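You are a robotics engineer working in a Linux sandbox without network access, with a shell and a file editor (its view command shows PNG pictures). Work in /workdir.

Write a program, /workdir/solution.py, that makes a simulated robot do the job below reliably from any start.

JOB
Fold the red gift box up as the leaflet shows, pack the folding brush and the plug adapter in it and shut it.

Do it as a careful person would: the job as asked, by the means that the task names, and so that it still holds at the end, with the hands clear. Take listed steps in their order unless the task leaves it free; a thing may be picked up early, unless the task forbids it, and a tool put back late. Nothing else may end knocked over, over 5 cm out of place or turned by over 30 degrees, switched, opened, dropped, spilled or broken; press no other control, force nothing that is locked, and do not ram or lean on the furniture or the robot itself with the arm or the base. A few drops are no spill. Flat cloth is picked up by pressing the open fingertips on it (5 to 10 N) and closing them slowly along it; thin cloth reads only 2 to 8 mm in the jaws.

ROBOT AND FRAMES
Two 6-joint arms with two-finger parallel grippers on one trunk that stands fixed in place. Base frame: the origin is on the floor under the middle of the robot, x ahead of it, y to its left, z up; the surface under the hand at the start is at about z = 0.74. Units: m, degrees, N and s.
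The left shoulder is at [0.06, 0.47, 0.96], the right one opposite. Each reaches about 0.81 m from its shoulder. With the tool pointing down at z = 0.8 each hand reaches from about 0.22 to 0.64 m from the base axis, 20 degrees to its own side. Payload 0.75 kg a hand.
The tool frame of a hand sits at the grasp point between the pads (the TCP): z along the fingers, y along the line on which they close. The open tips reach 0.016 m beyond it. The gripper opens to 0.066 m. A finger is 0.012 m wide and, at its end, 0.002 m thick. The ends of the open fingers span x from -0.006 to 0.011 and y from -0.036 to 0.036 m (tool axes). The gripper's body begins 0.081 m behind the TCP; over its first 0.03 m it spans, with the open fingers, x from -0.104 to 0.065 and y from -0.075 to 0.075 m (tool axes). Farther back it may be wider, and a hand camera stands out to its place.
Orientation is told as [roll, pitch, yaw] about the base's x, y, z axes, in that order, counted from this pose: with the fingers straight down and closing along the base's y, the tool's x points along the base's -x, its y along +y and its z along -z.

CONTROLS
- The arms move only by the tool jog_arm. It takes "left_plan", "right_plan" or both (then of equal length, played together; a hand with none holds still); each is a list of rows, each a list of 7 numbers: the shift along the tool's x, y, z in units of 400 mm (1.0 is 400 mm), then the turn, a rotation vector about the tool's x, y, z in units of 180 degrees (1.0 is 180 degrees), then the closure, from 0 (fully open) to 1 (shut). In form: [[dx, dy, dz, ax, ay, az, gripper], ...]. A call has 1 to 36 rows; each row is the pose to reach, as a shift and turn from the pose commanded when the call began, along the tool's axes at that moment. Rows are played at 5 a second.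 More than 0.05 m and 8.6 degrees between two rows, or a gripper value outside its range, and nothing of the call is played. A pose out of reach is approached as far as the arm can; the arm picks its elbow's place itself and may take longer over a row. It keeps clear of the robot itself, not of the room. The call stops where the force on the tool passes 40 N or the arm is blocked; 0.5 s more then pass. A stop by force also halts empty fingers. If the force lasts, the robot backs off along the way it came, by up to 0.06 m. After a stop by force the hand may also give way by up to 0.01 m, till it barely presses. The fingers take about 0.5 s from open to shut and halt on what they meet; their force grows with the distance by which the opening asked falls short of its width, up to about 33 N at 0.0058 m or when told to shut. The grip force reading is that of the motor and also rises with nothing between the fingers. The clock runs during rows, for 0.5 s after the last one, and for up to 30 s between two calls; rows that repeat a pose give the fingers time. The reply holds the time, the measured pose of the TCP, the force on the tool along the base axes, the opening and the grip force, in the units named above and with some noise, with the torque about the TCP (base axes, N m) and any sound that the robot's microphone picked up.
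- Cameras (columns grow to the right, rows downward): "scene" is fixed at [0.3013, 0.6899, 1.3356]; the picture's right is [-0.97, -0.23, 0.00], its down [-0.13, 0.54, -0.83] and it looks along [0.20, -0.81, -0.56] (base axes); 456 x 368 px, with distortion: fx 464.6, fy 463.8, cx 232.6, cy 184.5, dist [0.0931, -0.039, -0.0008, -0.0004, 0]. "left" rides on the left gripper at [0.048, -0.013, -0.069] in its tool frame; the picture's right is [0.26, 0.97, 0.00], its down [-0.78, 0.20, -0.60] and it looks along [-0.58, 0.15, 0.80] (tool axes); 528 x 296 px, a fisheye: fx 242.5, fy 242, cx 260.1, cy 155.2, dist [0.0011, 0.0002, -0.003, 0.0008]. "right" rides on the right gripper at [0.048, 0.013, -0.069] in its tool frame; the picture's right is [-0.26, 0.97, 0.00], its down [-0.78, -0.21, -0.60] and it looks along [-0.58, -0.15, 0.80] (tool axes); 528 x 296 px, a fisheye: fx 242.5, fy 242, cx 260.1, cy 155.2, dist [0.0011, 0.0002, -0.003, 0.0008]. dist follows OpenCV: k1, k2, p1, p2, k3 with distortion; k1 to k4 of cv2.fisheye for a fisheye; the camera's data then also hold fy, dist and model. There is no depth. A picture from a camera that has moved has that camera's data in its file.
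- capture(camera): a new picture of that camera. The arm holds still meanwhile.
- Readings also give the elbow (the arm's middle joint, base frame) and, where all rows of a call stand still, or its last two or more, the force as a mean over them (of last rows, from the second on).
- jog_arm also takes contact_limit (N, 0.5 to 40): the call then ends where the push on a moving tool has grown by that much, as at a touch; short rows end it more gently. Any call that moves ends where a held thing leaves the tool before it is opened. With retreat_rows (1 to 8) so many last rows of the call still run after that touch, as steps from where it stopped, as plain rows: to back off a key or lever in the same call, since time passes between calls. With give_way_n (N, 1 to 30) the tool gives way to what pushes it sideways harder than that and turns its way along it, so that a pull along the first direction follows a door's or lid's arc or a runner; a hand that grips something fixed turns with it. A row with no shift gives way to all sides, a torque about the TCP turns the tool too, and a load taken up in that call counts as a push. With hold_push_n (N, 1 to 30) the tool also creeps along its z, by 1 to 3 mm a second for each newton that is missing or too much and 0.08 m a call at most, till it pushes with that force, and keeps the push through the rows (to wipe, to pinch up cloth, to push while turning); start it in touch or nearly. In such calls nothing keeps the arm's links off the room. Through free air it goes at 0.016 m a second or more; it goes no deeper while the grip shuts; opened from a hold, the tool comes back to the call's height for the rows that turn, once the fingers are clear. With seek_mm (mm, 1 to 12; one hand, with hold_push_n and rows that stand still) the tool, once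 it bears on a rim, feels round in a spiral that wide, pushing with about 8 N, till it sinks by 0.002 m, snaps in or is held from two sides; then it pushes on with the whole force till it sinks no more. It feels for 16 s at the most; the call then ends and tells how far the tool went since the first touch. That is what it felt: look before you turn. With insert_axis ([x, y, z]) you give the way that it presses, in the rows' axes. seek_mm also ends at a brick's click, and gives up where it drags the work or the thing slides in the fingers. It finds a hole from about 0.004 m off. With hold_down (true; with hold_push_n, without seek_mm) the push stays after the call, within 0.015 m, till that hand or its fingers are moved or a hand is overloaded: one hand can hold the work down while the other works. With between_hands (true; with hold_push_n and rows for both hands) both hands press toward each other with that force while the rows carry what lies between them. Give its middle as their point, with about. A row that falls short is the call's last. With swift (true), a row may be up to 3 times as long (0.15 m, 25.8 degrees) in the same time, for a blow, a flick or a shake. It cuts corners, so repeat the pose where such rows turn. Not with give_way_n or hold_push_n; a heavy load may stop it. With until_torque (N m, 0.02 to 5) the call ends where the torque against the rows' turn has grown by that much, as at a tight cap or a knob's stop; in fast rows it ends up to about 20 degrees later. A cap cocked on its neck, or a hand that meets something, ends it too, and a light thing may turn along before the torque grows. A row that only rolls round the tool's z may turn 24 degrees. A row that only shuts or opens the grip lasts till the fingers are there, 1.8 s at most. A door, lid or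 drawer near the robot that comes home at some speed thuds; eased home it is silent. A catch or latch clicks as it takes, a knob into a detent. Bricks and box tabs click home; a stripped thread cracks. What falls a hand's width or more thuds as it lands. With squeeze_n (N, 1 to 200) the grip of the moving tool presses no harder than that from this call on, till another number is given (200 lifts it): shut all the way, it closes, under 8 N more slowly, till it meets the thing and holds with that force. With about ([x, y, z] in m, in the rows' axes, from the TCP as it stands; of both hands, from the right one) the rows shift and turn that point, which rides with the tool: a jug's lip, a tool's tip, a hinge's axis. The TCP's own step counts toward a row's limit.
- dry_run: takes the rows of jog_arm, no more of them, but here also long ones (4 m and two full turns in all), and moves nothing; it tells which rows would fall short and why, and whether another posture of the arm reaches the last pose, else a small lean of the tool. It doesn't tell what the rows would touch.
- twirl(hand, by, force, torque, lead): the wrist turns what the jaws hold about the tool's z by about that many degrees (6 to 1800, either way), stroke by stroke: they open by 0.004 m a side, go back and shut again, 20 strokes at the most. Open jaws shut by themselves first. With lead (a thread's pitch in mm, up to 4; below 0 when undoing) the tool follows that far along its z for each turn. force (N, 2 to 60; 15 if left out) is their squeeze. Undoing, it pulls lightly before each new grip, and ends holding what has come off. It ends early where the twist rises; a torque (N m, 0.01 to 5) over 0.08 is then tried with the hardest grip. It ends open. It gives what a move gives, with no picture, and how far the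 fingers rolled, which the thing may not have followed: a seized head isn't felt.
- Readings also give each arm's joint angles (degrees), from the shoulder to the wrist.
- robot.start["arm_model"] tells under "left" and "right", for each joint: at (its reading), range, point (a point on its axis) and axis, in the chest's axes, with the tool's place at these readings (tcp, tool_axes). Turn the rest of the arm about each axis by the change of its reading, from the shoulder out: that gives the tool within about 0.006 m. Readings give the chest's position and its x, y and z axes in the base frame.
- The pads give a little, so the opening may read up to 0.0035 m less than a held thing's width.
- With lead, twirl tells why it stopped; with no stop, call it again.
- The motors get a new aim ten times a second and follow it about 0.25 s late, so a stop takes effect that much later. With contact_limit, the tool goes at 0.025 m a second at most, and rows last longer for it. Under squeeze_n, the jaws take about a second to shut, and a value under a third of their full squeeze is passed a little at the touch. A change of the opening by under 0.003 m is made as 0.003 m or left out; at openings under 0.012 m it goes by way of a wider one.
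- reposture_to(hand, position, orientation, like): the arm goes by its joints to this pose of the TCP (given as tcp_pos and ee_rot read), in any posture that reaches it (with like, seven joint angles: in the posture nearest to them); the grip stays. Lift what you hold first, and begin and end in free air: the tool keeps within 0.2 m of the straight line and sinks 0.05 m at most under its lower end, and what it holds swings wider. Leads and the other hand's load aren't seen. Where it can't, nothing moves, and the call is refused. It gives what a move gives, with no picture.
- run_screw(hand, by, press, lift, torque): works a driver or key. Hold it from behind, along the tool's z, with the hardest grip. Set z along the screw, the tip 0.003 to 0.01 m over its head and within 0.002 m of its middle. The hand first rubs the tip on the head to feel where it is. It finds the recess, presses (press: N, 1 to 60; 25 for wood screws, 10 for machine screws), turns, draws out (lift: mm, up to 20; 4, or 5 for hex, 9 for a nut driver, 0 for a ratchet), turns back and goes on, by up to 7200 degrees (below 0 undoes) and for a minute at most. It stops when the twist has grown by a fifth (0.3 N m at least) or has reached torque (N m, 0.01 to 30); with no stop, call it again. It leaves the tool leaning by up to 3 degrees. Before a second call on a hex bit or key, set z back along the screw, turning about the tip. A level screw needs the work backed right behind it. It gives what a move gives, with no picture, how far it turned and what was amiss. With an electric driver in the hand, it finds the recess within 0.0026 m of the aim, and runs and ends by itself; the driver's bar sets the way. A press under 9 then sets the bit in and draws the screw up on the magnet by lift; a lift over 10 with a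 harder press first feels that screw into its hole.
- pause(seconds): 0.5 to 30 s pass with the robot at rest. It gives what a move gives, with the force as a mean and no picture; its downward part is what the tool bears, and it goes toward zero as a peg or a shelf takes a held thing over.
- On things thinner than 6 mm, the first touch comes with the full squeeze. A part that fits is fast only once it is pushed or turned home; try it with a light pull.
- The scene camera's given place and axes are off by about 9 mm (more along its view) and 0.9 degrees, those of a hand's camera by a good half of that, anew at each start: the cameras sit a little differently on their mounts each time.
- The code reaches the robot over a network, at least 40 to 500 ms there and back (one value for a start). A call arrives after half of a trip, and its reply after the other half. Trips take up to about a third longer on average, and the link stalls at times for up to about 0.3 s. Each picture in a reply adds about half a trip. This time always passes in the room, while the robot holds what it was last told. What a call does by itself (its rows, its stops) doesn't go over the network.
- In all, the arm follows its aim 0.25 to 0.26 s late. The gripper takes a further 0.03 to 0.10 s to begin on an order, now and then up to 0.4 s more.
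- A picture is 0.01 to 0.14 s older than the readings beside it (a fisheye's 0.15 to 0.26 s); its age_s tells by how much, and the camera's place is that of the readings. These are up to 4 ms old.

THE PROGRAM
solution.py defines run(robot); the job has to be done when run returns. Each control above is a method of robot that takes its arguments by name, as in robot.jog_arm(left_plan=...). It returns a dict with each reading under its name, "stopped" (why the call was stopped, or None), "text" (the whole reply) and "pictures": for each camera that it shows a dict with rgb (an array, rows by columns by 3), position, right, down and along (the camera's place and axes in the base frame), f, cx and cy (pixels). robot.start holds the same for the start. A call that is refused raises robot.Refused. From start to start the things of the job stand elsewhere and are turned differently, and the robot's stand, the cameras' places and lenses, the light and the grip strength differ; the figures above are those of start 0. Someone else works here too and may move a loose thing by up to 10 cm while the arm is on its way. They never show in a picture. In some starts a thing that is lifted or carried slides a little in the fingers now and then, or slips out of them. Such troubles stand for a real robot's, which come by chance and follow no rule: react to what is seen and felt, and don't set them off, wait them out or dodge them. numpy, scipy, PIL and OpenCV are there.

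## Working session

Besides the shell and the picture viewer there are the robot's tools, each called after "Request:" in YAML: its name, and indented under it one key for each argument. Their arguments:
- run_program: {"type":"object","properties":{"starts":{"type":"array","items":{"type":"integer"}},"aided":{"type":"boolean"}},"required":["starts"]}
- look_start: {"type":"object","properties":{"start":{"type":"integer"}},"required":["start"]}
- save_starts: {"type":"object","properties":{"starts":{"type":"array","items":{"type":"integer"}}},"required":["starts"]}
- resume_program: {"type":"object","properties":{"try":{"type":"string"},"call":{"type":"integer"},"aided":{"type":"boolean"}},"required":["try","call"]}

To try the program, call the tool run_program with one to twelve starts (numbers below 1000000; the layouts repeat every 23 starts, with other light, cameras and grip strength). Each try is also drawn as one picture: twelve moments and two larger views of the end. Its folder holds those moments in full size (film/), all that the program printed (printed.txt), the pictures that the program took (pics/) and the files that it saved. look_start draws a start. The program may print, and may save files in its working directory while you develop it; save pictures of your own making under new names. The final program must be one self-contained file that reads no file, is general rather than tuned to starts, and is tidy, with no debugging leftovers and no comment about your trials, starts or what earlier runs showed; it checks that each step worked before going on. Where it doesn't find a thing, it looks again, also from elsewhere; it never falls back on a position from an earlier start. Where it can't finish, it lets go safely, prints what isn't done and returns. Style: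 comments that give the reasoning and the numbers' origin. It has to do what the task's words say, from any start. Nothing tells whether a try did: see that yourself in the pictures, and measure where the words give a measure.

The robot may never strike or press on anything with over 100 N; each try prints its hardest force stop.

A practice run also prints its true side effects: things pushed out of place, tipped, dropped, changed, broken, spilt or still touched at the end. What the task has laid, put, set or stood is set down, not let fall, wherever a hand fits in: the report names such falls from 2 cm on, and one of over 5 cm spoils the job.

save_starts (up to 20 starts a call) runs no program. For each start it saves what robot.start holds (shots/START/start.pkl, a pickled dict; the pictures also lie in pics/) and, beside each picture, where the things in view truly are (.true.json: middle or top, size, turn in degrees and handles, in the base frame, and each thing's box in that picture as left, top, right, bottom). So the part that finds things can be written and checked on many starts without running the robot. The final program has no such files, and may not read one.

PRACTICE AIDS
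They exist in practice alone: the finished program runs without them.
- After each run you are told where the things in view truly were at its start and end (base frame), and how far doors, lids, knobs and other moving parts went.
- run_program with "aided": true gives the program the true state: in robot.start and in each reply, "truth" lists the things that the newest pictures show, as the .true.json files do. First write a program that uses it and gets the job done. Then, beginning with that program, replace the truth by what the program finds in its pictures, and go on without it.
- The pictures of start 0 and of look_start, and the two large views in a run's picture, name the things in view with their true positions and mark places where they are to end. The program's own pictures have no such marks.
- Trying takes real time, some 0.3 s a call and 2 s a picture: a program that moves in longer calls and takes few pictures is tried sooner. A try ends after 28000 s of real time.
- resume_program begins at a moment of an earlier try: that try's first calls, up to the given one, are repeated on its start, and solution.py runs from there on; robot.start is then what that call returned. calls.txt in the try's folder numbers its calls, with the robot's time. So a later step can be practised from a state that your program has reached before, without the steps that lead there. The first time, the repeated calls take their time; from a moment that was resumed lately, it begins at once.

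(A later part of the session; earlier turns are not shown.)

Request:
run_program:
  starts: [27600,32064,36528,40992,45456,49920,54384,58848,63312,67776,72240,76704]

```text
start 27600: the program ran to its end; ended at 1485 s after 873 calls; force stops 0; side effects: none; picture: runs/158_start27600/film.png
truly, at the start (base frame, m): red gift box middle [0.3, -0.108, 0.741], turned -17.0 degrees; folding brush middle [0.602, 0.066, 0.75], turned 158.0 degrees; red gift box inside top [0.3, -0.107, 0.743], turned -17.0 degrees; plug adapter middle [0.5, -0.222, 0.751], turned -4.0 degrees; red gift box right front ear middle [0.388, -0.231, 0.741], turned to -0.0 degrees (shut 90.0, open 0.0); red gift box inner wall middle [0.254, -0.26, 0.741], turned to -0.0 degrees (shut 90.0, open 0.0); red gift box wall top middle [0.263, -0.23, 0.741], turned to -0.0 degrees (shut 90.0, open 0.0); red gift box front wall middle [0.273, -0.2, 0.741], turned to -0.0 degrees (shut 90.0, open 0.0); lamp lens middle [0.437, 0.635, 0.753], turned -90.0 degrees; small roller middle [0.437, 0.759, 0.771], turned -90.0 degrees; medium roller middle [0.509, 0.634, 0.771], turned -90.0 degrees; red gift box right side middle [0.415, -0.143, 0.741], turned to -0.0 degrees (shut 90.0, open 0.0); heat dial middle [0.437, 0.696, 0.748], turned -50.0 degrees; small roller middle [0.509, 0.696, 0.771], turned -90.0 degrees; medium roller middle [0.509, 0.759, 0.771], turned -90.0 degrees; air baffle middle [0.47, 0.535, 0.752], turned -90.0 degrees
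truly, at the end (base frame, m): red gift box left lid wing middle [0.369, -0.015, 0.777], turned to 88.2 degrees (shut 90.0, open 0.0); red gift box left side middle [0.37, -0.02, 0.77], turned to 89.6 degrees (shut 90.0, open 0.0); red gift box right lid wing middle [0.399, 0.157, 0.777], turned to 88.2 degrees (shut 90.0, open 0.0); red gift box lid middle [0.381, 0.071, 0.798], turned to 89.9 degrees (shut 90.0, open 0.0); red gift box back wall middle [0.32, 0.082, 0.77], turned to 90.3 degrees (shut 90.0, open 0.0); red gift box right side middle [0.402, 0.161, 0.77], turned to 89.5 degrees (shut 90.0, open 0.0); red gift box wall top middle [0.448, 0.06, 0.799], turned to 80.8 degrees (shut 90.0, open 0.0); red gift box inner wall middle [0.444, 0.06, 0.771], turned to 98.4 degrees (shut 90.0, open 0.0); red gift box front wall middle [0.451, 0.059, 0.77], turned to 89.6 degrees (shut 90.0, open 0.0); short finger middle [0.465, 0.195, 0.76], turned -90.0 degrees; long finger middle [0.465, 0.245, 0.766], turned -90.0 degrees; long finger middle [0.515, 0.195, 0.766], turned -90.0 degrees; short finger middle [0.515, 0.245, 0.76], turned -90.0 degrees; long finger middle [0.565, 0.195, 0.766], turned -90.0 degrees; short finger middle [0.565, 0.245, 0.76], turned -90.0 degrees; diffuser bowl middle [0.565, 0.37, 0.796], turned -90.0 degrees
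truly, parts that move: red gift box right front ear turns from 90 (shut) to 0 (open) degrees: -0 at the start, -43.1 to 151.4 on the way, 89.6 at the end; red gift box inner wall turns from 90 (shut) to 0 (open) degrees: -0 at the start, -0 to 108.9 on the way, 98.4 at the end; red gift box wall top turns from 90 (shut) to 0 (open) degrees: -0 at the start, -0.1 to 98.3 on the way, 80.8 at the end; red gift box front wall turns from 90 (shut) to 0 (open) degrees: -0 at the start, -0 to 90.5 on the way, 89.6 at the end; red gift box right side turns from 90 (shut) to 0 (open) degrees: -0 at the start, -0 to 152.8 on the way, 89.5 at the end; red gift box left front ear turns from 90 (shut) to 0 (open) degrees: -0 at the start, -32.9 to 150.2 on the way, 89.6 at the end; red gift box left side turns from 90 (shut) to 0 (open) degrees: -0 at the start, -0 to 149.9 on the way, 89.6 at the end; red gift box back wall turns from 90 (shut) to 0 (open) degrees: -0 at the start, -1.2 to 90.4 on the way, 90.3 at the end
The box is folded, packed and shut.

start 32064: the program ran to its end; ended at 1849 s after 833 calls; force stops 0; side effects: none; picture: runs/158_start32064/film.png
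truly, at the start (base frame, m): red gift box middle [0.346, -0.166, 0.741], turned -4.0 degrees; folding brush middle [0.568, -0.027, 0.75], turned -128.0 degrees; red gift box inside top [0.346, -0.165, 0.743], turned -4.0 degrees; plug adapter middle [0.557, -0.259, 0.751], turned 29.0 degrees; lamp lens middle [0.437, 0.635, 0.753], turned -90.0 degrees; medium roller middle [0.509, 0.634, 0.771], turned -90.0 degrees; heat dial middle [0.437, 0.696, 0.748], turned -50.0 degrees; small roller middle [0.509, 0.696, 0.771], turned -90.0 degrees; air baffle middle [0.47, 0.535, 0.752], turned -90.0 degrees; small roller middle [0.437, 0.759, 0.771], turned -90.0 degrees; medium roller middle [0.509, 0.759, 0.771], turned -90.0 degrees; large roller middle [0.581, 0.634, 0.771], turned -90.0 degrees; center button middle [0.45, 0.455, 0.749], turned -90.0 degrees; red gift box inner wall middle [0.336, -0.325, 0.741], turned to -0.0 degrees (shut 90.0, open 0.0); red gift box wall top middle [0.338, -0.293, 0.741], turned to -0.0 degrees (shut 90.0, open 0.0); large roller middle [0.581, 0.696, 0.771], turned -90.0 degrees
truly, at the end (base frame, m): red gift box left lid wing middle [0.381, -0.014, 0.774], turned to 88.2 degrees (shut 90.0, open 0.0); red gift box left side middle [0.384, -0.018, 0.77], turned to 89.8 degrees (shut 90.0, open 0.0); red gift box left back ear middle [0.327, 0.022, 0.77], turned to 89.5 degrees (shut 90.0, open 0.0); red gift box right lid wing middle [0.413, 0.159, 0.775], turned to 88.2 degrees (shut 90.0, open 0.0); red gift box lid middle [0.395, 0.073, 0.796], turned to 93.9 degrees (shut 90.0, open 0.0); red gift box back wall middle [0.335, 0.084, 0.77], turned to 88.7 degrees (shut 90.0, open 0.0); red gift box right side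 middle [0.417, 0.162, 0.77], turned to 89.7 degrees (shut 90.0, open 0.0); red gift box wall top middle [0.463, 0.06, 0.799], turned to 81.5 degrees (shut 90.0, open 0.0); short finger middle [0.465, 0.195, 0.76], turned -90.0 degrees; long finger middle [0.465, 0.245, 0.766], turned -90.0 degrees; red gift box inner wall middle [0.46, 0.061, 0.771], turned to 97.7 degrees (shut 90.0, open 0.0); red gift box front wall middle [0.467, 0.06, 0.77], turned to 89.6 degrees (shut 90.0, open 0.0); long finger middle [0.515, 0.195, 0.766], turned -90.0 degrees; short finger middle [0.515, 0.245, 0.76], turned -90.0 degrees; long finger middle [0.565, 0.195, 0.766], turned -90.0 degrees; short finger middle [0.565, 0.245, 0.76], turned -90.0 degrees
truly, parts that move: red gift box inner wall turns from 90 (shut) to 0 (open) degrees: -0 at the start, -0 to 109.4 on the way, 97.7 at the end; red gift box wall top turns from 90 (shut) to 0 (open) degrees: -0 at the start, -0 to 98.5 on the way, 81.5 at the end; red gift box left front ear turns from 90 (shut) to 0 (open) degrees: -0 at the start, -35.5 to 149.2 on the way, 89.6 at the end; red gift box left side turns from 90 (shut) to 0 (open) degrees: -0 at the start, -0 to 150.6 on the way, 89.8 at the end; red gift box front wall turns from 90 (shut) to 0 (open) degrees: -0 at the start, -0 to 90.6 on the way, 89.6 at the end; red gift box left lid wing turns from 90 (shut) to 0 (open) degrees: 0 at the start, 0 to 136.7 on the way, 88.2 at the end; red gift box lid turns from 90 (shut) to 0 (open) degrees: -0 at the start, -1.3 to 93.9 on the way, 93.9 at the end; red gift box left back ear turns from 90 (shut) to 0 (open) degrees: 0 at the start, -35.8 to 150 on the way, 89.5 at the end
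Starting the step over: the left hand has no place to look from.
The box is folded, packed and shut.

start 36528: the program ran to its end; ended at 1776 s after 812 calls; force stops 0; side effects: none; picture: runs/158_start36528/film.png
truly, at the start (base frame, m): red gift box middle [0.329, -0.018, 0.741], turned 37.0 degrees; folding brush middle [0.5, 0.196, 0.75], turned -130.0 degrees; red gift box inside top [0.328, -0.016, 0.743], turned 37.0 degrees; plug adapter middle [0.566, -0.064, 0.751], turned 23.0 degrees; red gift box right back ear middle [0.368, 0.129, 0.741], turned to 0.0 degrees (shut 90.0, open 0.0); red gift box right lid wing middle [0.301, 0.198, 0.741], turned to 0.0 degrees (shut 90.0, open 0.0); red gift box right side middle [0.424, 0.055, 0.741], turned to -0.0 degrees (shut 90.0, open 0.0); red gift box left front ear middle [0.289, -0.164, 0.741], turned to -0.0 degrees (shut 90.0, open 0.0); red gift box front wall middle [0.386, -0.093, 0.741], turned to -0.0 degrees (shut 90.0, open 0.0); red gift box wall top middle [0.406, -0.119, 0.741], turned to -0.0 degrees (shut 90.0, open 0.0); short finger middle [0.515, 0.295, 0.76], turned -90.0 degrees; red gift box inner wall middle [0.425, -0.144, 0.741], turned to -0.0 degrees (shut 90.0, open 0.0); red gift box back wall middle [0.271, 0.058, 0.741], turned to -0.0 degrees (shut 90.0, open 0.0); red gift box left side middle [0.233, -0.09, 0.741], turned to 0.0 degrees (shut 90.0, open 0.0); red gift box lid middle [0.217, 0.13, 0.741], turned to -0.0 degrees (shut 90.0, open 0.0); long finger middle [0.515, 0.345, 0.766], turned -90.0 degrees
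truly, at the end (base frame, m): red gift box left lid wing middle [0.378, -0.017, 0.775], turned to 88.2 degrees (shut 90.0, open 0.0); red gift box left side middle [0.382, -0.022, 0.77], turned to 89.6 degrees (shut 90.0, open 0.0); red gift box lid middle [0.398, 0.069, 0.796], turned to 93.9 degrees (shut 90.0, open 0.0); red gift box back wall middle [0.339, 0.084, 0.77], turned to 87.9 degrees (shut 90.0, open 0.0); red gift box left back ear middle [0.328, 0.023, 0.77], turned to 89.5 degrees (shut 90.0, open 0.0); red gift box right lid wing middle [0.422, 0.153, 0.775], turned to 88.2 degrees (shut 90.0, open 0.0); red gift box right side middle [0.427, 0.156, 0.77], turned to 89.6 degrees (shut 90.0, open 0.0); red gift box wall top middle [0.466, 0.051, 0.799], turned to 82.5 degrees (shut 90.0, open 0.0); red gift box lid flap middle [0.458, 0.053, 0.77], turned to 85.9 degrees (shut 90.0, open 0.0); red gift box inner wall middle [0.462, 0.052, 0.771], turned to 96.7 degrees (shut 90.0, open 0.0); red gift box front wall middle [0.469, 0.05, 0.77], turned to 89.6 degrees (shut 90.0, open 0.0); short finger middle [0.515, 0.295, 0.76], turned -90.0 degrees; long finger middle [0.515, 0.345, 0.766], turned -90.0 degrees; long finger middle [0.565, 0.295, 0.766], turned -90.0 degrees; short finger middle [0.565, 0.345, 0.76], turned -90.0 degrees; long finger middle [0.615, 0.295, 0.766], turned -90.0 degrees
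truly, parts that move: red gift box right back ear turns from 90 (shut) to 0 (open) degrees: 0 at the start, -35.6 to 149.1 on the way, 89.5 at the end; red gift box right lid wing turns from 90 (shut) to 0 (open) degrees: 0 at the start, 0 to 123.1 on the way, 88.2 at the end; red gift box right side turns from 90 (shut) to 0 (open) degrees: -0 at the start, -0 to 150.7 on the way, 89.6 at the end; red gift box left front ear turns from 90 (shut) to 0 (open) degrees: -0 at the start, -28.6 to 149.8 on the way, 89.6 at the end; red gift box front wall turns from 90 (shut) to 0 (open) degrees: -0 at the start, -0.1 to 90.5 on the way, 89.6 at the end; red gift box wall top turns from 90 (shut) to 0 (open) degrees: -0 at the start, -0.2 to 98.4 on the way, 82.5 at the end; red gift box inner wall turns from 90 (shut) to 0 (open) degrees: -0 at the start, -0 to 109.2 on the way, 96.7 at the end; red gift box back wall turns from 90 (shut) to 0 (open) degrees: -0 at the start, -1.2 to 90.4 on the way, 87.9 at the end
The box is folded, packed and shut.

start 40992: the program ran to its end; ended at 1676 s after 798 calls; force stops 0; side effects: none; picture: runs/158_start40992/film.png
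truly, at the start (base frame, m): red gift box middle [0.349, -0.023, 0.741], turned -34.0 degrees; folding brush middle [0.651, 0.102, 0.75], turned 150.0 degrees; red gift box inside top [0.35, -0.021, 0.743], turned -34.0 degrees; plug adapter middle [0.617, -0.127, 0.751], turned -10.0 degrees; red gift box left back ear middle [0.302, 0.122, 0.741], turned to 0.0 degrees (shut 90.0, open 0.0); red gift box left lid wing middle [0.366, 0.194, 0.741], turned to 0.0 degrees (shut 90.0, open 0.0); red gift box back wall middle [0.403, 0.056, 0.741], turned to -0.0 degrees (shut 90.0, open 0.0); red gift box left side middle [0.25, 0.045, 0.741], turned to -0.0 degrees (shut 90.0, open 0.0); red gift box lid middle [0.453, 0.131, 0.741], turned to -0.0 degrees (shut 90.0, open 0.0); red gift box lid flap middle [0.501, 0.201, 0.741], turned to -0.0 degrees (shut 90.0, open 0.0); red gift box left front ear middle [0.198, -0.031, 0.741], turned to -0.0 degrees (shut 90.0, open 0.0); short finger middle [0.515, 0.295, 0.76], turned -90.0 degrees; red gift box right lid wing middle [0.544, 0.072, 0.741], turned to 0.0 degrees (shut 90.0, open 0.0); red gift box right back ear middle [0.5, -0.014, 0.741], turned to 0.0 degrees (shut 90.0, open 0.0); red gift box front wall middle [0.295, -0.101, 0.741], turned to -0.0 degrees (shut 90.0, open 0.0); long finger middle [0.515, 0.345, 0.766], turned -90.0 degrees
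truly, at the end (base frame, m): red gift box left lid wing middle [0.367, -0.016, 0.777], turned to 88.2 degrees (shut 90.0, open 0.0); red gift box left side middle [0.368, -0.021, 0.77], turned to 89.6 degrees (shut 90.0, open 0.0); red gift box lid middle [0.384, 0.07, 0.798], turned to 90.1 degrees (shut 90.0, open 0.0); red gift box right lid wing middle [0.406, 0.155, 0.777], turned to 88.2 degrees (shut 90.0, open 0.0); red gift box back wall middle [0.323, 0.083, 0.77], turned to 90.2 degrees (shut 90.0, open 0.0); red gift box right side middle [0.408, 0.158, 0.77], turned to 89.5 degrees (shut 90.0, open 0.0); red gift box wall top middle [0.45, 0.055, 0.799], turned to 82.5 degrees (shut 90.0, open 0.0); red gift box inner wall middle [0.447, 0.056, 0.771], turned to 96.8 degrees (shut 90.0, open 0.0); red gift box front wall middle [0.454, 0.054, 0.77], turned to 89.6 degrees (shut 90.0, open 0.0); short finger middle [0.515, 0.295, 0.76], turned -90.0 degrees; long finger middle [0.515, 0.345, 0.766], turned -90.0 degrees; long finger middle [0.565, 0.295, 0.766], turned -90.0 degrees; short finger middle [0.565, 0.345, 0.76], turned -90.0 degrees; long finger middle [0.615, 0.295, 0.766], turned -90.0 degrees; short finger middle [0.615, 0.345, 0.76], turned -90.0 degrees
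truly, parts that move: red gift box left back ear turns from 90 (shut) to 0 (open) degrees: 0 at the start, -40.3 to 150.3 on the way, 89.8 at the end; red gift box left lid wing turns from 90 (shut) to 0 (open) degrees: 0 at the start, 0 to 123.3 on the way, 88.2 at the end; red gift box back wall turns from 90 (shut) to 0 (open) degrees: -0 at the start, -1.2 to 90.4 on the way, 90.2 at the end; red gift box left side turns from 90 (shut) to 0 (open) degrees: -0 at the start, -0 to 151.9 on the way, 89.6 at the end; red gift box lid turns from 90 (shut) to 0 (open) degrees: -0 at the start, -0.8 to 90.1 on the way, 90.1 at the end; red gift box lid flap turns from 90 (shut) to 0 (open) degrees: -0 at the start, -6 to 125.8 on the way, 90.1 at the end; red gift box left front ear turns from 90 (shut) to 0 (open) degrees: -0 at the start, -40 to 149 on the way, 89.6 at the end; red gift box right lid wing turns from 90 (shut) to 0 (open) degrees: 0 at the start, 0 to 126.5 on the way, 88.2 at the end
The box is folded, packed and shut.

start 45456: the program ran to its end; ended at 1659 s after 794 calls; force stops 0; side effects: none; picture: runs/158_start45456/film.png
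truly, at the start (base frame, m): red gift box middle [0.355, -0.144, 0.741], turned 2.0 degrees; folding brush middle [0.575, -0.019, 0.75], turned 47.0 degrees; red gift box inside top [0.355, -0.142, 0.743], turned 2.0 degrees; plug adapter middle [0.59, -0.214, 0.751], turned -128.0 degrees; lamp lens middle [0.437, 0.635, 0.753], turned -90.0 degrees; heat dial middle [0.437, 0.696, 0.748], turned -50.0 degrees; medium roller middle [0.509, 0.634, 0.771], turned -90.0 degrees; small roller middle [0.437, 0.759, 0.771], turned -90.0 degrees; small roller middle [0.509, 0.696, 0.771], turned -90.0 degrees; air baffle middle [0.47, 0.535, 0.752], turned -90.0 degrees; medium roller middle [0.509, 0.759, 0.771], turned -90.0 degrees; large roller middle [0.581, 0.634, 0.771], turned -90.0 degrees; large roller middle [0.581, 0.696, 0.771], turned -90.0 degrees; center button middle [0.45, 0.455, 0.749], turned -90.0 degrees; pin tub middle [0.427, 0.842, 0.757], turned -90.0 degrees; small roller middle [0.581, 0.759, 0.771], turned -90.0 degrees
truly, at the end (base frame, m): red gift box left lid wing middle [0.373, -0.035, 0.778], turned to 88.1 degrees (shut 90.0, open 0.0); red gift box left side middle [0.374, -0.039, 0.77], turned to 89.2 degrees (shut 90.0, open 0.0); red gift box right lid wing middle [0.404, 0.138, 0.778], turned to 88.1 degrees (shut 90.0, open 0.0); red gift box lid middle [0.385, 0.052, 0.799], turned to 88.9 degrees (shut 90.0, open 0.0); red gift box back wall middle [0.325, 0.063, 0.77], turned to 90.4 degrees (shut 90.0, open 0.0); red gift box right side middle [0.406, 0.142, 0.77], turned to 89.2 degrees (shut 90.0, open 0.0); red gift box wall top middle [0.452, 0.04, 0.799], turned to 80.6 degrees (shut 90.0, open 0.0); red gift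 box inner wall middle [0.449, 0.04, 0.772], turned to 98.6 degrees (shut 90.0, open 0.0); short finger middle [0.465, 0.195, 0.76], turned -90.0 degrees; red gift box front wall middle [0.456, 0.039, 0.77], turned to 89.6 degrees (shut 90.0, open 0.0); long finger middle [0.465, 0.245, 0.766], turned -90.0 degrees; long finger middle [0.515, 0.195, 0.766], turned -90.0 degrees; short finger middle [0.515, 0.245, 0.76], turned -90.0 degrees; long finger middle [0.565, 0.195, 0.766], turned -90.0 degrees; short finger middle [0.565, 0.245, 0.76], turned -90.0 degrees; diffuser bowl middle [0.565, 0.37, 0.796], turned -90.0 degrees
truly, parts that move: red gift box left front ear turns from 90 (shut) to 0 (open) degrees: -0 at the start, -35 to 149.5 on the way, 89.6 at the end; red gift box left side turns from 90 (shut) to 0 (open) degrees: -0 at the start, -0 to 150.4 on the way, 89.2 at the end; red gift box front wall turns from 90 (shut) to 0 (open) degrees: -0 at the start, -0 to 90.5 on the way, 89.6 at the end; red gift box wall top turns from 90 (shut) to 0 (open) degrees: -0 at the start, -0 to 98.4 on the way, 80.6 at the end; red gift box inner wall turns from 90 (shut) to 0 (open) degrees: -0 at the start, -0 to 103.4 on the way, 98.6 at the end; red gift box left lid wing turns from 90 (shut) to 0 (open) degrees: 0 at the start, 0 to 125.1 on the way, 88.1 at the end; red gift box lid turns from 90 (shut) to 0 (open) degrees: -0 at the start, -2.1 to 88.9 on the way, 88.9 at the end; red gift box left back ear turns from 90 (shut) to 0 (open) degrees: 0 at the start, -35.4 to 149.5 on the way, 90 at the end
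The box is folded, packed and shut.

start 49920: the program ran to its end; ended at 1400 s after 793 calls; force stops 0; side effects: none; picture: runs/158_start49920/film.png
truly, at the start (base frame, m): red gift box middle [0.38, -0.289, 0.741], turned -18.0 degrees; folding brush middle [0.582, 0.061, 0.75], turned 111.0 degrees; red gift box inside top [0.38, -0.287, 0.743], turned -18.0 degrees; plug adapter middle [0.607, -0.234, 0.751], turned -154.0 degrees; lamp lens middle [0.437, 0.585, 0.753], turned -90.0 degrees; medium roller middle [0.509, 0.584, 0.771], turned -90.0 degrees; heat dial middle [0.437, 0.646, 0.748], turned -50.0 degrees; small roller middle [0.509, 0.646, 0.771], turned -90.0 degrees; small roller middle [0.437, 0.709, 0.771], turned -90.0 degrees; medium roller middle [0.509, 0.709, 0.771], turned -90.0 degrees; air baffle middle [0.47, 0.485, 0.752], turned -90.0 degrees; large roller middle [0.581, 0.584, 0.771], turned -90.0 degrees; large roller middle [0.581, 0.646, 0.771], turned -90.0 degrees; red gift box inner wall middle [0.33, -0.439, 0.741], turned to -0.0 degrees (shut 90.0, open 0.0); red gift box wall top middle [0.34, -0.409, 0.741], turned to -0.0 degrees (shut 90.0, open 0.0); red gift box front wall middle [0.35, -0.379, 0.741], turned to -0.0 degrees (shut 90.0, open 0.0)
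truly, at the end (base frame, m): red gift box right lid wing middle [0.378, 0.102, 0.775], turned to 88.2 degrees (shut 90.0, open 0.0); red gift box left lid wing middle [0.379, -0.073, 0.775], turned to 88.2 degrees (shut 90.0, open 0.0); red gift box right side middle [0.381, 0.106, 0.77], turned to 89.6 degrees (shut 90.0, open 0.0); red gift box left side middle [0.381, -0.077, 0.77], turned to 89.5 degrees (shut 90.0, open 0.0); red gift box lid middle [0.376, 0.014, 0.797], turned to 91.4 degrees (shut 90.0, open 0.0); red gift box back wall middle [0.314, 0.014, 0.77], turned to 90.4 degrees (shut 90.0, open 0.0); red gift box wall top middle [0.444, 0.014, 0.799], turned to 81.6 degrees (shut 90.0, open 0.0); short finger middle [0.465, 0.145, 0.76], turned -90.0 degrees; long finger middle [0.465, 0.195, 0.766], turned -90.0 degrees; red gift box inner wall middle [0.44, 0.014, 0.771], turned to 97.6 degrees (shut 90.0, open 0.0); red gift box front wall middle [0.447, 0.014, 0.77], turned to 89.6 degrees (shut 90.0, open 0.0); long finger middle [0.515, 0.145, 0.766], turned -90.0 degrees; short finger middle [0.515, 0.195, 0.76], turned -90.0 degrees; long finger middle [0.565, 0.145, 0.766], turned -90.0 degrees; short finger middle [0.565, 0.195, 0.76], turned -90.0 degrees; diffuser bowl middle [0.565, 0.32, 0.796], turned -90.0 degrees
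truly, parts that move: red gift box inner wall turns from 90 (shut) to 0 (open) degrees: -0 at the start, -0 to 109.1 on the way, 97.6 at the end; red gift box wall top turns from 90 (shut) to 0 (open) degrees: -0 at the start, -0.1 to 98.4 on the way, 81.6 at the end; red gift box front wall turns from 90 (shut) to 0 (open) degrees: -0 at the start, -0 to 90.5 on the way, 89.6 at the end; red gift box left front ear turns from 90 (shut) to 0 (open) degrees: -0 at the start, -32.9 to 149.9 on the way, 89.6 at the end; red gift box left side turns from 90 (shut) to 0 (open) degrees: -0 at the start, -0 to 149.8 on the way, 89.5 at the end; red gift box left lid wing turns from 90 (shut) to 0 (open) degrees: 0 at the start, 0 to 124.5 on the way, 88.2 at the end; red gift box left back ear turns from 90 (shut) to 0 (open) degrees: 0 at the start, -33.2 to 150.6 on the way, 90 at the end; red gift box lid turns from 90 (shut) to 0 (open) degrees: -0 at the start, -1.7 to 91.4 on the way, 91.4 at the end
The box is folded, packed and shut.

start 54384: the program ran to its end; ended at 1478 s after 841 calls; force stops 0; side effects: none; picture: runs/158_start54384/film.png
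truly, at the start (base frame, m): red gift box middle [0.303, -0.046, 0.741], turned 10.0 degrees; folding brush middle [0.555, 0.018, 0.75], turned -65.0 degrees; red gift box inside top [0.303, -0.044, 0.743], turned 10.0 degrees; plug adapter middle [0.511, -0.109, 0.751], turned 166.0 degrees; red gift box right lid wing middle [0.377, 0.158, 0.741], turned to 0.0 degrees (shut 90.0, open 0.0); red gift box inner wall middle [0.33, -0.202, 0.741], turned to -0.0 degrees (shut 90.0, open 0.0); red gift box wall top middle [0.325, -0.171, 0.741], turned to -0.0 degrees (shut 90.0, open 0.0); red gift box right back ear middle [0.405, 0.066, 0.741], turned to 0.0 degrees (shut 90.0, open 0.0); red gift box front wall middle [0.319, -0.14, 0.741], turned to -0.0 degrees (shut 90.0, open 0.0); red gift box right front ear middle [0.437, -0.117, 0.741], turned to -0.0 degrees (shut 90.0, open 0.0); short finger middle [0.465, 0.245, 0.76], turned -90.0 degrees; red gift box lid middle [0.271, 0.136, 0.741], turned to -0.0 degrees (shut 90.0, open 0.0); long finger middle [0.515, 0.245, 0.766], turned -90.0 degrees; red gift box back wall middle [0.287, 0.048, 0.741], turned to -0.0 degrees (shut 90.0, open 0.0); long finger middle [0.465, 0.295, 0.766], turned -90.0 degrees; red gift box right side middle [0.422, -0.026, 0.741], turned to -0.0 degrees (shut 90.0, open 0.0)
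truly, at the end (base frame, m): red gift box left lid wing middle [0.363, 0.024, 0.774], turned to 88.2 degrees (shut 90.0, open 0.0); red gift box left side middle [0.364, 0.02, 0.77], turned to 89.9 degrees (shut 90.0, open 0.0); red gift box back wall middle [0.332, 0.128, 0.77], turned to 90.3 degrees (shut 90.0, open 0.0); red gift box lid middle [0.391, 0.108, 0.795], turned to 92.8 degrees (shut 90.0, open 0.0); red gift box right lid wing middle [0.422, 0.189, 0.774], turned to 88.2 degrees (shut 90.0, open 0.0); red gift box wall top middle [0.455, 0.084, 0.799], turned to 81.5 degrees (shut 90.0, open 0.0); red gift box right side middle [0.426, 0.192, 0.77], turned to 89.5 degrees (shut 90.0, open 0.0); red gift box inner wall middle [0.451, 0.086, 0.771], turned to 97.7 degrees (shut 90.0, open 0.0); red gift box front wall middle [0.458, 0.083, 0.77], turned to 89.6 degrees (shut 90.0, open 0.0); short finger middle [0.465, 0.245, 0.76], turned -90.0 degrees; long finger middle [0.465, 0.295, 0.766], turned -90.0 degrees; long finger middle [0.515, 0.245, 0.766], turned -90.0 degrees; short finger middle [0.515, 0.295, 0.76], turned -90.0 degrees; long finger middle [0.565, 0.245, 0.766], turned -90.0 degrees; short finger middle [0.565, 0.295, 0.76], turned -90.0 degrees; diffuser bowl middle [0.565, 0.42, 0.796], turned -90.0 degrees
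truly, parts that move: red gift box right lid wing turns from 90 (shut) to 0 (open) degrees: 0 at the start, 0 to 135.4 on the way, 88.2 at the end; red gift box inner wall turns from 90 (shut) to 0 (open) degrees: -0 at the start, -0 to 109.7 on the way, 97.7 at the end; red gift box wall top turns from 90 (shut) to 0 (open) degrees: -0 at the start, -0.1 to 98.5 on the way, 81.5 at the end; red gift box right back ear turns from 90 (shut) to 0 (open) degrees: 0 at the start, -19.8 to 148.7 on the way, 89.8 at the end; red gift box front wall turns from 90 (shut) to 0 (open) degrees: -0 at the start, -0 to 90.6 on the way, 89.6 at the end; red gift box right front ear turns from 90 (shut) to 0 (open) degrees: -0 at the start, -19.6 to 150.8 on the way, 89.6 at the end; red gift box lid turns from 90 (shut) to 0 (open) degrees: -0 at the start, -1.1 to 92.8 on the way, 92.8 at the end; red gift box back wall turns from 90 (shut) to 0 (open) degrees: -0 at the start, -1.1 to 90.4 on the way, 90.3 at the end
The box is folded, packed and shut.

start 58848: the program ran to its end; ended at 1623 s after 810 calls; force stops 0; side effects: none; picture: runs/158_start58848/film.png
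truly, at the start (base frame, m): red gift box middle [0.338, -0.085, 0.741], turned -4.0 degrees; folding brush middle [0.579, -0.014, 0.75], turned -112.0 degrees; red gift box inside top [0.338, -0.084, 0.743], turned -4.0 degrees; plug adapter middle [0.652, -0.219, 0.751], turned 24.0 degrees; red gift box right front ear middle [0.451, -0.187, 0.741], turned to -0.0 degrees (shut 90.0, open 0.0); red gift box inner wall middle [0.326, -0.243, 0.741], turned to -0.0 degrees (shut 90.0, open 0.0); red gift box wall top middle [0.328, -0.212, 0.741], turned to -0.0 degrees (shut 90.0, open 0.0); red gift box front wall middle [0.331, -0.18, 0.741], turned to -0.0 degrees (shut 90.0, open 0.0); red gift box right side middle [0.458, -0.094, 0.741], turned to -0.0 degrees (shut 90.0, open 0.0); lamp lens middle [0.487, 0.685, 0.753], turned -90.0 degrees; heat dial middle [0.487, 0.746, 0.748], turned -50.0 degrees; small roller middle [0.487, 0.809, 0.771], turned -90.0 degrees; medium roller middle [0.559, 0.684, 0.771], turned -90.0 degrees; red gift box left front ear middle [0.211, -0.169, 0.741], turned to -0.0 degrees (shut 90.0, open 0.0); small roller middle [0.559, 0.746, 0.771], turned -90.0 degrees; air baffle middle [0.52, 0.585, 0.752], turned -90.0 degrees
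truly, at the end (base frame, m): red gift box left lid wing middle [0.368, -0.019, 0.777], turned to 88.2 degrees (shut 90.0, open 0.0); red gift box left side middle [0.369, -0.023, 0.77], turned to 89.6 degrees (shut 90.0, open 0.0); red gift box right lid wing middle [0.4, 0.154, 0.777], turned to 88.1 degrees (shut 90.0, open 0.0); red gift box lid middle [0.381, 0.068, 0.798], turned to 90.3 degrees (shut 90.0, open 0.0); red gift box back wall middle [0.32, 0.079, 0.77], turned to 90.3 degrees (shut 90.0, open 0.0); red gift box right side middle [0.403, 0.158, 0.77], turned to 89.3 degrees (shut 90.0, open 0.0); red gift box wall top middle [0.448, 0.056, 0.799], turned to 80.7 degrees (shut 90.0, open 0.0); red gift box inner wall middle [0.445, 0.056, 0.771], turned to 98.5 degrees (shut 90.0, open 0.0); red gift box front wall middle [0.451, 0.055, 0.77], turned to 89.6 degrees (shut 90.0, open 0.0); short finger middle [0.515, 0.245, 0.76], turned -90.0 degrees; long finger middle [0.515, 0.295, 0.766], turned -90.0 degrees; long finger middle [0.565, 0.245, 0.766], turned -90.0 degrees; short finger middle [0.565, 0.295, 0.76], turned -90.0 degrees; long finger middle [0.615, 0.245, 0.766], turned -90.0 degrees; short finger middle [0.615, 0.295, 0.76], turned -90.0 degrees; diffuser bowl middle [0.615, 0.42, 0.796], turned -90.0 degrees
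truly, parts that move: red gift box right front ear turns from 90 (shut) to 0 (open) degrees: -0 at the start, -19 to 150.4 on the way, 89.6 at the end; red gift box inner wall turns from 90 (shut) to 0 (open) degrees: -0 at the start, -0 to 108.1 on the way, 98.5 at the end; red gift box wall top turns from 90 (shut) to 0 (open) degrees: -0 at the start, -0.1 to 98.5 on the way, 80.7 at the end; red gift box front wall turns from 90 (shut) to 0 (open) degrees: -0 at the start, -0.4 to 90.5 on the way, 89.6 at the end; red gift box right side turns from 90 (shut) to 0 (open) degrees: -0 at the start, -0 to 145 on the way, 89.3 at the end; red gift box left front ear turns from 90 (shut) to 0 (open) degrees: -0 at the start, -38 to 149.4 on the way, 89.6 at the end; red gift box left side turns from 90 (shut) to 0 (open) degrees: -0 at the start, -0 to 151.3 on the way, 89.6 at the end; red gift box left back ear turns from 90 (shut) to 0 (open) degrees: 0 at the start, -38.3 to 149.3 on the way, 89.9 at the end
The box is folded, packed and shut.

start 63312: the program ran to its end; ended at 1727 s after 841 calls; force stops 0; side effects: none; picture: runs/158_start63312/film.png
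truly, at the start (base frame, m): red gift box middle [0.324, -0.165, 0.741], turned -3.0 degrees; folding brush middle [0.603, 0.085, 0.75], turned 20.0 degrees; red gift box inside top [0.324, -0.164, 0.743], turned -3.0 degrees; plug adapter middle [0.551, -0.192, 0.751], turned -168.0 degrees; red gift box wall top middle [0.318, -0.292, 0.741], turned to -0.0 degrees (shut 90.0, open 0.0); red gift box inner wall middle [0.316, -0.324, 0.741], turned to -0.0 degrees (shut 90.0, open 0.0); red gift box front wall middle [0.319, -0.26, 0.741], turned to -0.0 degrees (shut 90.0, open 0.0); red gift box right front ear middle [0.439, -0.263, 0.741], turned to -0.0 degrees (shut 90.0, open 0.0); lamp lens middle [0.437, 0.635, 0.753], turned -90.0 degrees; red gift box left front ear middle [0.2, -0.252, 0.741], turned to -0.0 degrees (shut 90.0, open 0.0); small roller middle [0.437, 0.759, 0.771], turned -90.0 degrees; red gift box right side middle [0.444, -0.171, 0.741], turned to -0.0 degrees (shut 90.0, open 0.0); medium roller middle [0.509, 0.634, 0.771], turned -90.0 degrees; small roller middle [0.509, 0.696, 0.771], turned -90.0 degrees; heat dial middle [0.437, 0.696, 0.748], turned -50.0 degrees; medium roller middle [0.509, 0.759, 0.771], turned -90.0 degrees
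truly, at the end (base frame, m): red gift box right lid wing middle [0.406, 0.1, 0.776], turned to 88.2 degrees (shut 90.0, open 0.0); red gift box left lid wing middle [0.406, -0.075, 0.775], turned to 88.2 degrees (shut 90.0, open 0.0); red gift box right side middle [0.408, 0.104, 0.77], turned to 89.6 degrees (shut 90.0, open 0.0); red gift box left side middle [0.408, -0.08, 0.77], turned to 89.5 degrees (shut 90.0, open 0.0); red gift box lid middle [0.403, 0.012, 0.797], turned to 91.5 degrees (shut 90.0, open 0.0); red gift box back wall middle [0.342, 0.012, 0.77], turned to 90.3 degrees (shut 90.0, open 0.0); red gift box wall top middle [0.472, 0.012, 0.799], turned to 81.8 degrees (shut 90.0, open 0.0); short finger middle [0.465, 0.195, 0.76], turned -90.0 degrees; red gift box inner wall middle [0.468, 0.012, 0.771], turned to 97.4 degrees (shut 90.0, open 0.0); long finger middle [0.465, 0.245, 0.766], turned -90.0 degrees; red gift box front wall middle [0.475, 0.012, 0.77], turned to 89.6 degrees (shut 90.0, open 0.0); long finger middle [0.515, 0.195, 0.766], turned -90.0 degrees; short finger middle [0.515, 0.245, 0.76], turned -90.0 degrees; long finger middle [0.565, 0.195, 0.766], turned -90.0 degrees; short finger middle [0.565, 0.245, 0.76], turned -90.0 degrees; diffuser bowl middle [0.565, 0.37, 0.796], turned -90.0 degrees
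truly, parts that move: red gift box wall top turns from 90 (shut) to 0 (open) degrees: -0 at the start, -0 to 98.4 on the way, 81.8 at the end; red gift box inner wall turns from 90 (shut) to 0 (open) degrees: -0 at the start, -0 to 109.1 on the way, 97.4 at the end; red gift box front wall turns from 90 (shut) to 0 (open) degrees: -0 at the start, -0 to 90.5 on the way, 89.6 at the end; red gift box right front ear turns from 90 (shut) to 0 (open) degrees: -0 at the start, -36.9 to 150.6 on the way, 89.6 at the end; red gift box left front ear turns from 90 (shut) to 0 (open) degrees: -0 at the start, -36.2 to 149.4 on the way, 89.6 at the end; red gift box right side turns from 90 (shut) to 0 (open) degrees: -0 at the start, -0 to 151.1 on the way, 89.6 at the end; red gift box left side turns from 90 (shut) to 0 (open) degrees: -0 at the start, -0 to 150.7 on the way, 89.5 at the end; red gift box left back ear turns from 90 (shut) to 0 (open) degrees: 0 at the start, -36.5 to 149.5 on the way, 89.9 at the end
The box is folded, packed and shut.

start 67776: the program ran to its end; ended at 1896 s after 872 calls; force stops 0; side effects: none; picture: runs/158_start67776/film.png
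truly, at the start (base frame, m): red gift box middle [0.351, -0.144, 0.741], turned 21.0 degrees; folding brush middle [0.553, 0.026, 0.75], turned 32.0 degrees; red gift box inside top [0.35, -0.142, 0.743], turned 21.0 degrees; plug adapter middle [0.57, -0.083, 0.751], turned -131.0 degrees; red gift box right lid wing middle [0.383, 0.071, 0.741], turned to 0.0 degrees (shut 90.0, open 0.0); red gift box lid middle [0.284, 0.029, 0.741], turned to -0.0 degrees (shut 90.0, open 0.0); red gift box right back ear middle [0.429, -0.014, 0.741], turned to 0.0 degrees (shut 90.0, open 0.0); red gift box back wall middle [0.316, -0.055, 0.741], turned to -0.0 degrees (shut 90.0, open 0.0); red gift box lid flap middle [0.253, 0.109, 0.741], turned to -0.0 degrees (shut 90.0, open 0.0); short finger middle [0.465, 0.145, 0.76], turned -90.0 degrees; long finger middle [0.465, 0.195, 0.766], turned -90.0 degrees; long finger middle [0.515, 0.145, 0.766], turned -90.0 degrees; red gift box left lid wing middle [0.182, -0.007, 0.741], turned to 0.0 degrees (shut 90.0, open 0.0); red gift box right side middle [0.463, -0.1, 0.741], turned to -0.0 degrees (shut 90.0, open 0.0); red gift box wall top middle [0.397, -0.262, 0.741], turned to -0.0 degrees (shut 90.0, open 0.0); red gift box inner wall middle [0.408, -0.291, 0.741], turned to -0.0 degrees (shut 90.0, open 0.0)
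truly, at the end (base frame, m): red gift box left lid wing middle [0.392, -0.077, 0.775], turned to 88.2 degrees (shut 90.0, open 0.0); red gift box right lid wing middle [0.397, 0.098, 0.775], turned to 88.2 degrees (shut 90.0, open 0.0); red gift box left side middle [0.395, -0.081, 0.77], turned to 89.9 degrees (shut 90.0, open 0.0); red gift box right side middle [0.4, 0.102, 0.77], turned to 89.5 degrees (shut 90.0, open 0.0); red gift box lid middle [0.393, 0.01, 0.796], turned to 92.2 degrees (shut 90.0, open 0.0); red gift box back wall middle [0.331, 0.012, 0.77], turned to 90.3 degrees (shut 90.0, open 0.0); red gift box wall top middle [0.461, 0.008, 0.799], turned to 81.5 degrees (shut 90.0, open 0.0); short finger middle [0.465, 0.145, 0.76], turned -90.0 degrees; long finger middle [0.465, 0.195, 0.766], turned -90.0 degrees; red gift box inner wall middle [0.457, 0.008, 0.771], turned to 97.7 degrees (shut 90.0, open 0.0); red gift box front wall middle [0.464, 0.008, 0.77], turned to 89.6 degrees (shut 90.0, open 0.0); long finger middle [0.515, 0.145, 0.766], turned -90.0 degrees; short finger middle [0.515, 0.195, 0.76], turned -90.0 degrees; long finger middle [0.565, 0.145, 0.766], turned -90.0 degrees; short finger middle [0.565, 0.195, 0.76], turned -90.0 degrees; diffuser bowl middle [0.565, 0.32, 0.796], turned -90.0 degrees
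truly, parts that move: red gift box right lid wing turns from 90 (shut) to 0 (open) degrees: 0 at the start, 0 to 134.8 on the way, 88.2 at the end; red gift box lid turns from 90 (shut) to 0 (open) degrees: -0 at the start, -1.2 to 92.2 on the way, 92.2 at the end; red gift box right back ear turns from 90 (shut) to 0 (open) degrees: 0 at the start, -21.5 to 148.8 on the way, 89.8 at the end; red gift box back wall turns from 90 (shut) to 0 (open) degrees: -0 at the start, -1.3 to 90.4 on the way, 90.3 at the end; red gift box lid flap turns from 90 (shut) to 0 (open) degrees: -0 at the start, -4.6 to 134.6 on the way, 88.1 at the end; red gift box left lid wing turns from 90 (shut) to 0 (open) degrees: 0 at the start, 0 to 135.6 on the way, 88.2 at the end; red gift box right side turns from 90 (shut) to 0 (open) degrees: -0 at the start, -0 to 145.8 on the way, 89.5 at the end; red gift box wall top turns from 90 (shut) to 0 (open) degrees: -0 at the start, -0 to 98.5 on the way, 81.5 at the end
The box is folded, packed and shut.

start 72240: the program ran to its end; ended at 1597 s after 808 calls; force stops 0; side effects: none; picture: runs/158_start72240/film.png
truly, at the start (base frame, m): red gift box middle [0.329, 0.0, 0.741], turned -11.0 degrees; folding brush middle [0.588, 0.161, 0.75], turned 27.0 degrees; red gift box inside top [0.329, 0.002, 0.743], turned -11.0 degrees; plug adapter middle [0.564, -0.081, 0.751], turned -33.0 degrees; red gift box back wall middle [0.347, 0.094, 0.741], turned to -0.0 degrees (shut 90.0, open 0.0); red gift box lid middle [0.364, 0.182, 0.741], turned to -0.0 degrees (shut 90.0, open 0.0); red gift box left lid wing middle [0.259, 0.206, 0.741], turned to 0.0 degrees (shut 90.0, open 0.0); red gift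 box left back ear middle [0.229, 0.114, 0.741], turned to 0.0 degrees (shut 90.0, open 0.0); red gift box lid flap middle [0.381, 0.266, 0.741], turned to -0.0 degrees (shut 90.0, open 0.0); red gift box right lid wing middle [0.471, 0.164, 0.741], turned to 0.0 degrees (shut 90.0, open 0.0); red gift box right back ear middle [0.464, 0.068, 0.741], turned to 0.0 degrees (shut 90.0, open 0.0); red gift box front wall middle [0.31, -0.093, 0.741], turned to -0.0 degrees (shut 90.0, open 0.0); red gift box wall top middle [0.304, -0.125, 0.741], turned to -0.0 degrees (shut 90.0, open 0.0); red gift box inner wall middle [0.298, -0.156, 0.741], turned to -0.0 degrees (shut 90.0, open 0.0); red gift box left side middle [0.211, 0.023, 0.741], turned to -0.0 degrees (shut 90.0, open 0.0); red gift box right front ear middle [0.429, -0.114, 0.741], turned to -0.0 degrees (shut 90.0, open 0.0)
truly, at the end (base frame, m): red gift box left lid wing middle [0.386, -0.017, 0.776], turned to 88.2 degrees (shut 90.0, open 0.0); red gift box right back ear middle [0.35, 0.141, 0.77], turned to 89.5 degrees (shut 90.0, open 0.0); red gift box left side middle [0.389, -0.021, 0.77], turned to 89.6 degrees (shut 90.0, open 0.0); red gift box left back ear middle [0.331, 0.018, 0.77], turned to 89.5 degrees (shut 90.0, open 0.0); red gift box right lid wing middle [0.413, 0.157, 0.776], turned to 88.2 degrees (shut 90.0, open 0.0); red gift box lid middle [0.397, 0.07, 0.797], turned to 92.8 degrees (shut 90.0, open 0.0); red gift box back wall middle [0.337, 0.08, 0.77], turned to 88.8 degrees (shut 90.0, open 0.0); red gift box right side middle [0.418, 0.16, 0.77], turned to 89.7 degrees (shut 90.0, open 0.0); red gift box wall top middle [0.466, 0.059, 0.799], turned to 81.7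 degrees (shut 90.0, open 0.0); red gift box inner wall middle [0.462, 0.06, 0.771], turned to 97.5 degrees (shut 90.0, open 0.0); red gift box front wall middle [0.469, 0.059, 0.77], turned to 89.6 degrees (shut 90.0, open 0.0); short finger middle [0.515, 0.295, 0.76], turned -90.0 degrees; long finger middle [0.515, 0.345, 0.766], turned -90.0 degrees; long finger middle [0.565, 0.295, 0.766], turned -90.0 degrees; short finger middle [0.565, 0.345, 0.76], turned -90.0 degrees; long finger middle [0.615, 0.295, 0.766], turned -90.0 degrees
truly, parts that move: red gift box back wall turns from 90 (shut) to 0 (open) degrees: -0 at the start, -1.1 to 90.4 on the way, 88.8 at the end; red gift box lid turns from 90 (shut) to 0 (open) degrees: -0 at the start, -1.5 to 92.8 on the way, 92.8 at the end; red gift box left lid wing turns from 90 (shut) to 0 (open) degrees: 0 at the start, 0 to 125.1 on the way, 88.2 at the end; red gift box left back ear turns from 90 (shut) to 0 (open) degrees: 0 at the start, -36.3 to 149.4 on the way, 89.5 at the end; red gift box lid flap turns from 90 (shut) to 0 (open) degrees: -0 at the start, -5.2 to 122.5 on the way, 87.2 at the end; red gift box right lid wing turns from 90 (shut) to 0 (open) degrees: 0 at the start, 0 to 126.5 on the way, 88.2 at the end; red gift box right back ear turns from 90 (shut) to 0 (open) degrees: 0 at the start, -25.1 to 148.7 on the way, 89.5 at the end; red gift box front wall turns from 90 (shut) to 0 (open) degrees: -0 at the start, -1.2 to 90.5 on the way, 89.6 at the end
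The box is folded, packed and shut.

start 76704: the program ran to its end; ended at 1387 s after 760 calls; force stops 0; side effects: none; picture: runs/158_start76704/film.png
truly, at the start (base frame, m): red gift box middle [0.357, -0.088, 0.741], turned 37.0 degrees; folding brush middle [0.66, 0.151, 0.75], turned 73.0 degrees; red gift box inside top [0.356, -0.087, 0.743], turned 37.0 degrees; plug adapter middle [0.616, -0.172, 0.751], turned -158.0 degrees; red gift box front wall middle [0.415, -0.164, 0.741], turned to -0.0 degrees (shut 90.0, open 0.0); red gift box wall top middle [0.434, -0.189, 0.741], turned to -0.0 degrees (shut 90.0, open 0.0); red gift box left front ear middle [0.318, -0.234, 0.741], turned to -0.0 degrees (shut 90.0, open 0.0); red gift box inner wall middle [0.454, -0.214, 0.741], turned to -0.0 degrees (shut 90.0, open 0.0); red gift box left side middle [0.262, -0.161, 0.741], turned to 0.0 degrees (shut 90.0, open 0.0); red gift box right back ear middle [0.397, 0.058, 0.741], turned to 0.0 degrees (shut 90.0, open 0.0); red gift box right lid wing middle [0.329, 0.127, 0.741], turned to 0.0 degrees (shut 90.0, open 0.0); red gift box back wall middle [0.3, -0.012, 0.741], turned to -0.0 degrees (shut 90.0, open 0.0); red gift box lid middle [0.245, 0.059, 0.741], turned to -0.0 degrees (shut 90.0, open 0.0); red gift box right front ear middle [0.509, -0.089, 0.741], turned to -0.0 degrees (shut 90.0, open 0.0); red gift box right side middle [0.453, -0.015, 0.741], turned to -0.0 degrees (shut 90.0, open 0.0); red gift box left back ear middle [0.206, -0.087, 0.741], turned to 0.0 degrees (shut 90.0, open 0.0)
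truly, at the end (base frame, m): red gift box left lid wing middle [0.378, -0.028, 0.779], turned to 88.1 degrees (shut 90.0, open 0.0); red gift box right back ear middle [0.353, 0.132, 0.77], turned to 89.8 degrees (shut 90.0, open 0.0); red gift box left side middle [0.378, -0.033, 0.77], turned to 89.2 degrees (shut 90.0, open 0.0); red gift box lid middle [0.395, 0.058, 0.8], turned to 88.7 degrees (shut 90.0, open 0.0); red gift box right lid wing middle [0.42, 0.142, 0.779], turned to 88.1 degrees (shut 90.0, open 0.0); red gift box back wall middle [0.335, 0.073, 0.77], turned to 90.3 degrees (shut 90.0, open 0.0); red gift box right side middle [0.422, 0.146, 0.77], turned to 89.2 degrees (shut 90.0, open 0.0); red gift box wall top middle [0.462, 0.042, 0.799], turned to 82.2 degrees (shut 90.0, open 0.0); red gift box inner wall middle [0.458, 0.043, 0.771], turned to 97.0 degrees (shut 90.0, open 0.0); red gift box front wall middle [0.465, 0.041, 0.77], turned to 89.6 degrees (shut 90.0, open 0.0); short finger middle [0.515, 0.295, 0.76], turned -90.0 degrees; long finger middle [0.515, 0.345, 0.766], turned -90.0 degrees; long finger middle [0.565, 0.295, 0.766], turned -90.0 degrees; short finger middle [0.565, 0.345, 0.76], turned -90.0 degrees; long finger middle [0.615, 0.295, 0.766], turned -90.0 degrees; short finger middle [0.615, 0.345, 0.76], turned -90.0 degrees
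truly, parts that move: red gift box front wall turns from 90 (shut) to 0 (open) degrees: -0 at the start, -1.2 to 90.5 on the way, 89.6 at the end; red gift box wall top turns from 90 (shut) to 0 (open) degrees: -0 at the start, -0.1 to 98.4 on the way, 82.2 at the end; red gift box left front ear turns from 90 (shut) to 0 (open) degrees: -0 at the start, -28.1 to 149.6 on the way, 89.6 at the end; red gift box inner wall turns from 90 (shut) to 0 (open) degrees: -0 at the start, -0 to 105.3 on the way, 97 at the end; red gift box left side turns from 90 (shut) to 0 (open) degrees: 0 at the start, 0 to 148.6 on the way, 89.2 at the end; red gift box right back ear turns from 90 (shut) to 0 (open) degrees: 0 at the start, -31.1 to 148.2 on the way, 89.8 at the end; red gift box right lid wing turns from 90 (shut) to 0 (open) degrees: 0 at the start, 0 to 125.8 on the way, 88.1 at the end; red gift box back wall turns from 90 (shut) to 0 (open) degrees: -0 at the start, -1.1 to 90.4 on the way, 90.3 at the end
The box is folded, packed and shut.
```

```bash
cd /workdir && python mont.py 158 && cat mont.py
```

```text
import sys,glob,numpy as np,cv2,os
tiles=[]
for d in sorted(glob.glob('runs/%s_start*'%sys.argv[1])):
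    P=sorted([p for p in glob.glob(d+'/pics/*.png') if 'scene' not in p],key=lambda p:int(os.path.basename(p).split('_')[0]))
    def teal(im):
        b,g,r=[im[...,k].astype(float) for k in range(3)]; return ((g-r)/(g+25)>.4)&(b>r)&(g>50)
    def crop(im,c,s=80):
        im=cv2.copyMakeBorder(im,s,s,s,s,0); x,y=int(c[0])+s,int(c[1])+s; return cv2.resize(im[y-s:y+s,x-s:x+s],(200,200))
    best=None
    for p in P[::-1][4:]:
        im=cv2.imread(p); m=teal(im); n,lab,st,ce=cv2.connectedComponentsWithStats(m.astype(np.uint8))
        if n<2: continue
        k=1+st[1:,4].argmax()
        if st[k,4]<500: continue
        ring=cv2.dilate((lab==k).astype(np.uint8),np.ones((31,31)))>0
        if ((im[...,2].astype(int)-im[...,1]>25)&ring).sum()<1200: continue
        c=crop(im,ce[k]); w=(c.min(2)>0.6*c.max(2))&(c.min(2)>90)
        wn=w[50:150,50:150].sum()
        if best is None or wn>best[0]: best=(wn,c,p)
        if len(P)-P.index(p)>18: break
    a=best[1].copy(); cv2.putText(a,d.split('start')[1]+' #'+os.path.basename(best[2])[:-4],(3,14),0,.45,(0,255,255),1)
    im=cv2.imread(P[-2]); red=(im[...,2].astype(int)-im[...,1]>50); n,lab,st,ce=cv2.connectedComponentsWithStats(red.astype(np.uint8)); k=1+st[1:,4].argmax()
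    tiles.append(np.hstack([a,crop(im,ce[k],95)]))
while len(tiles)%3: tiles.append(tiles[0]*0)
cv2.imwrite('mont.png',np.vstack([np.hstack(tiles[i:i+3]) for i in range(0,len(tiles),3)]))
```

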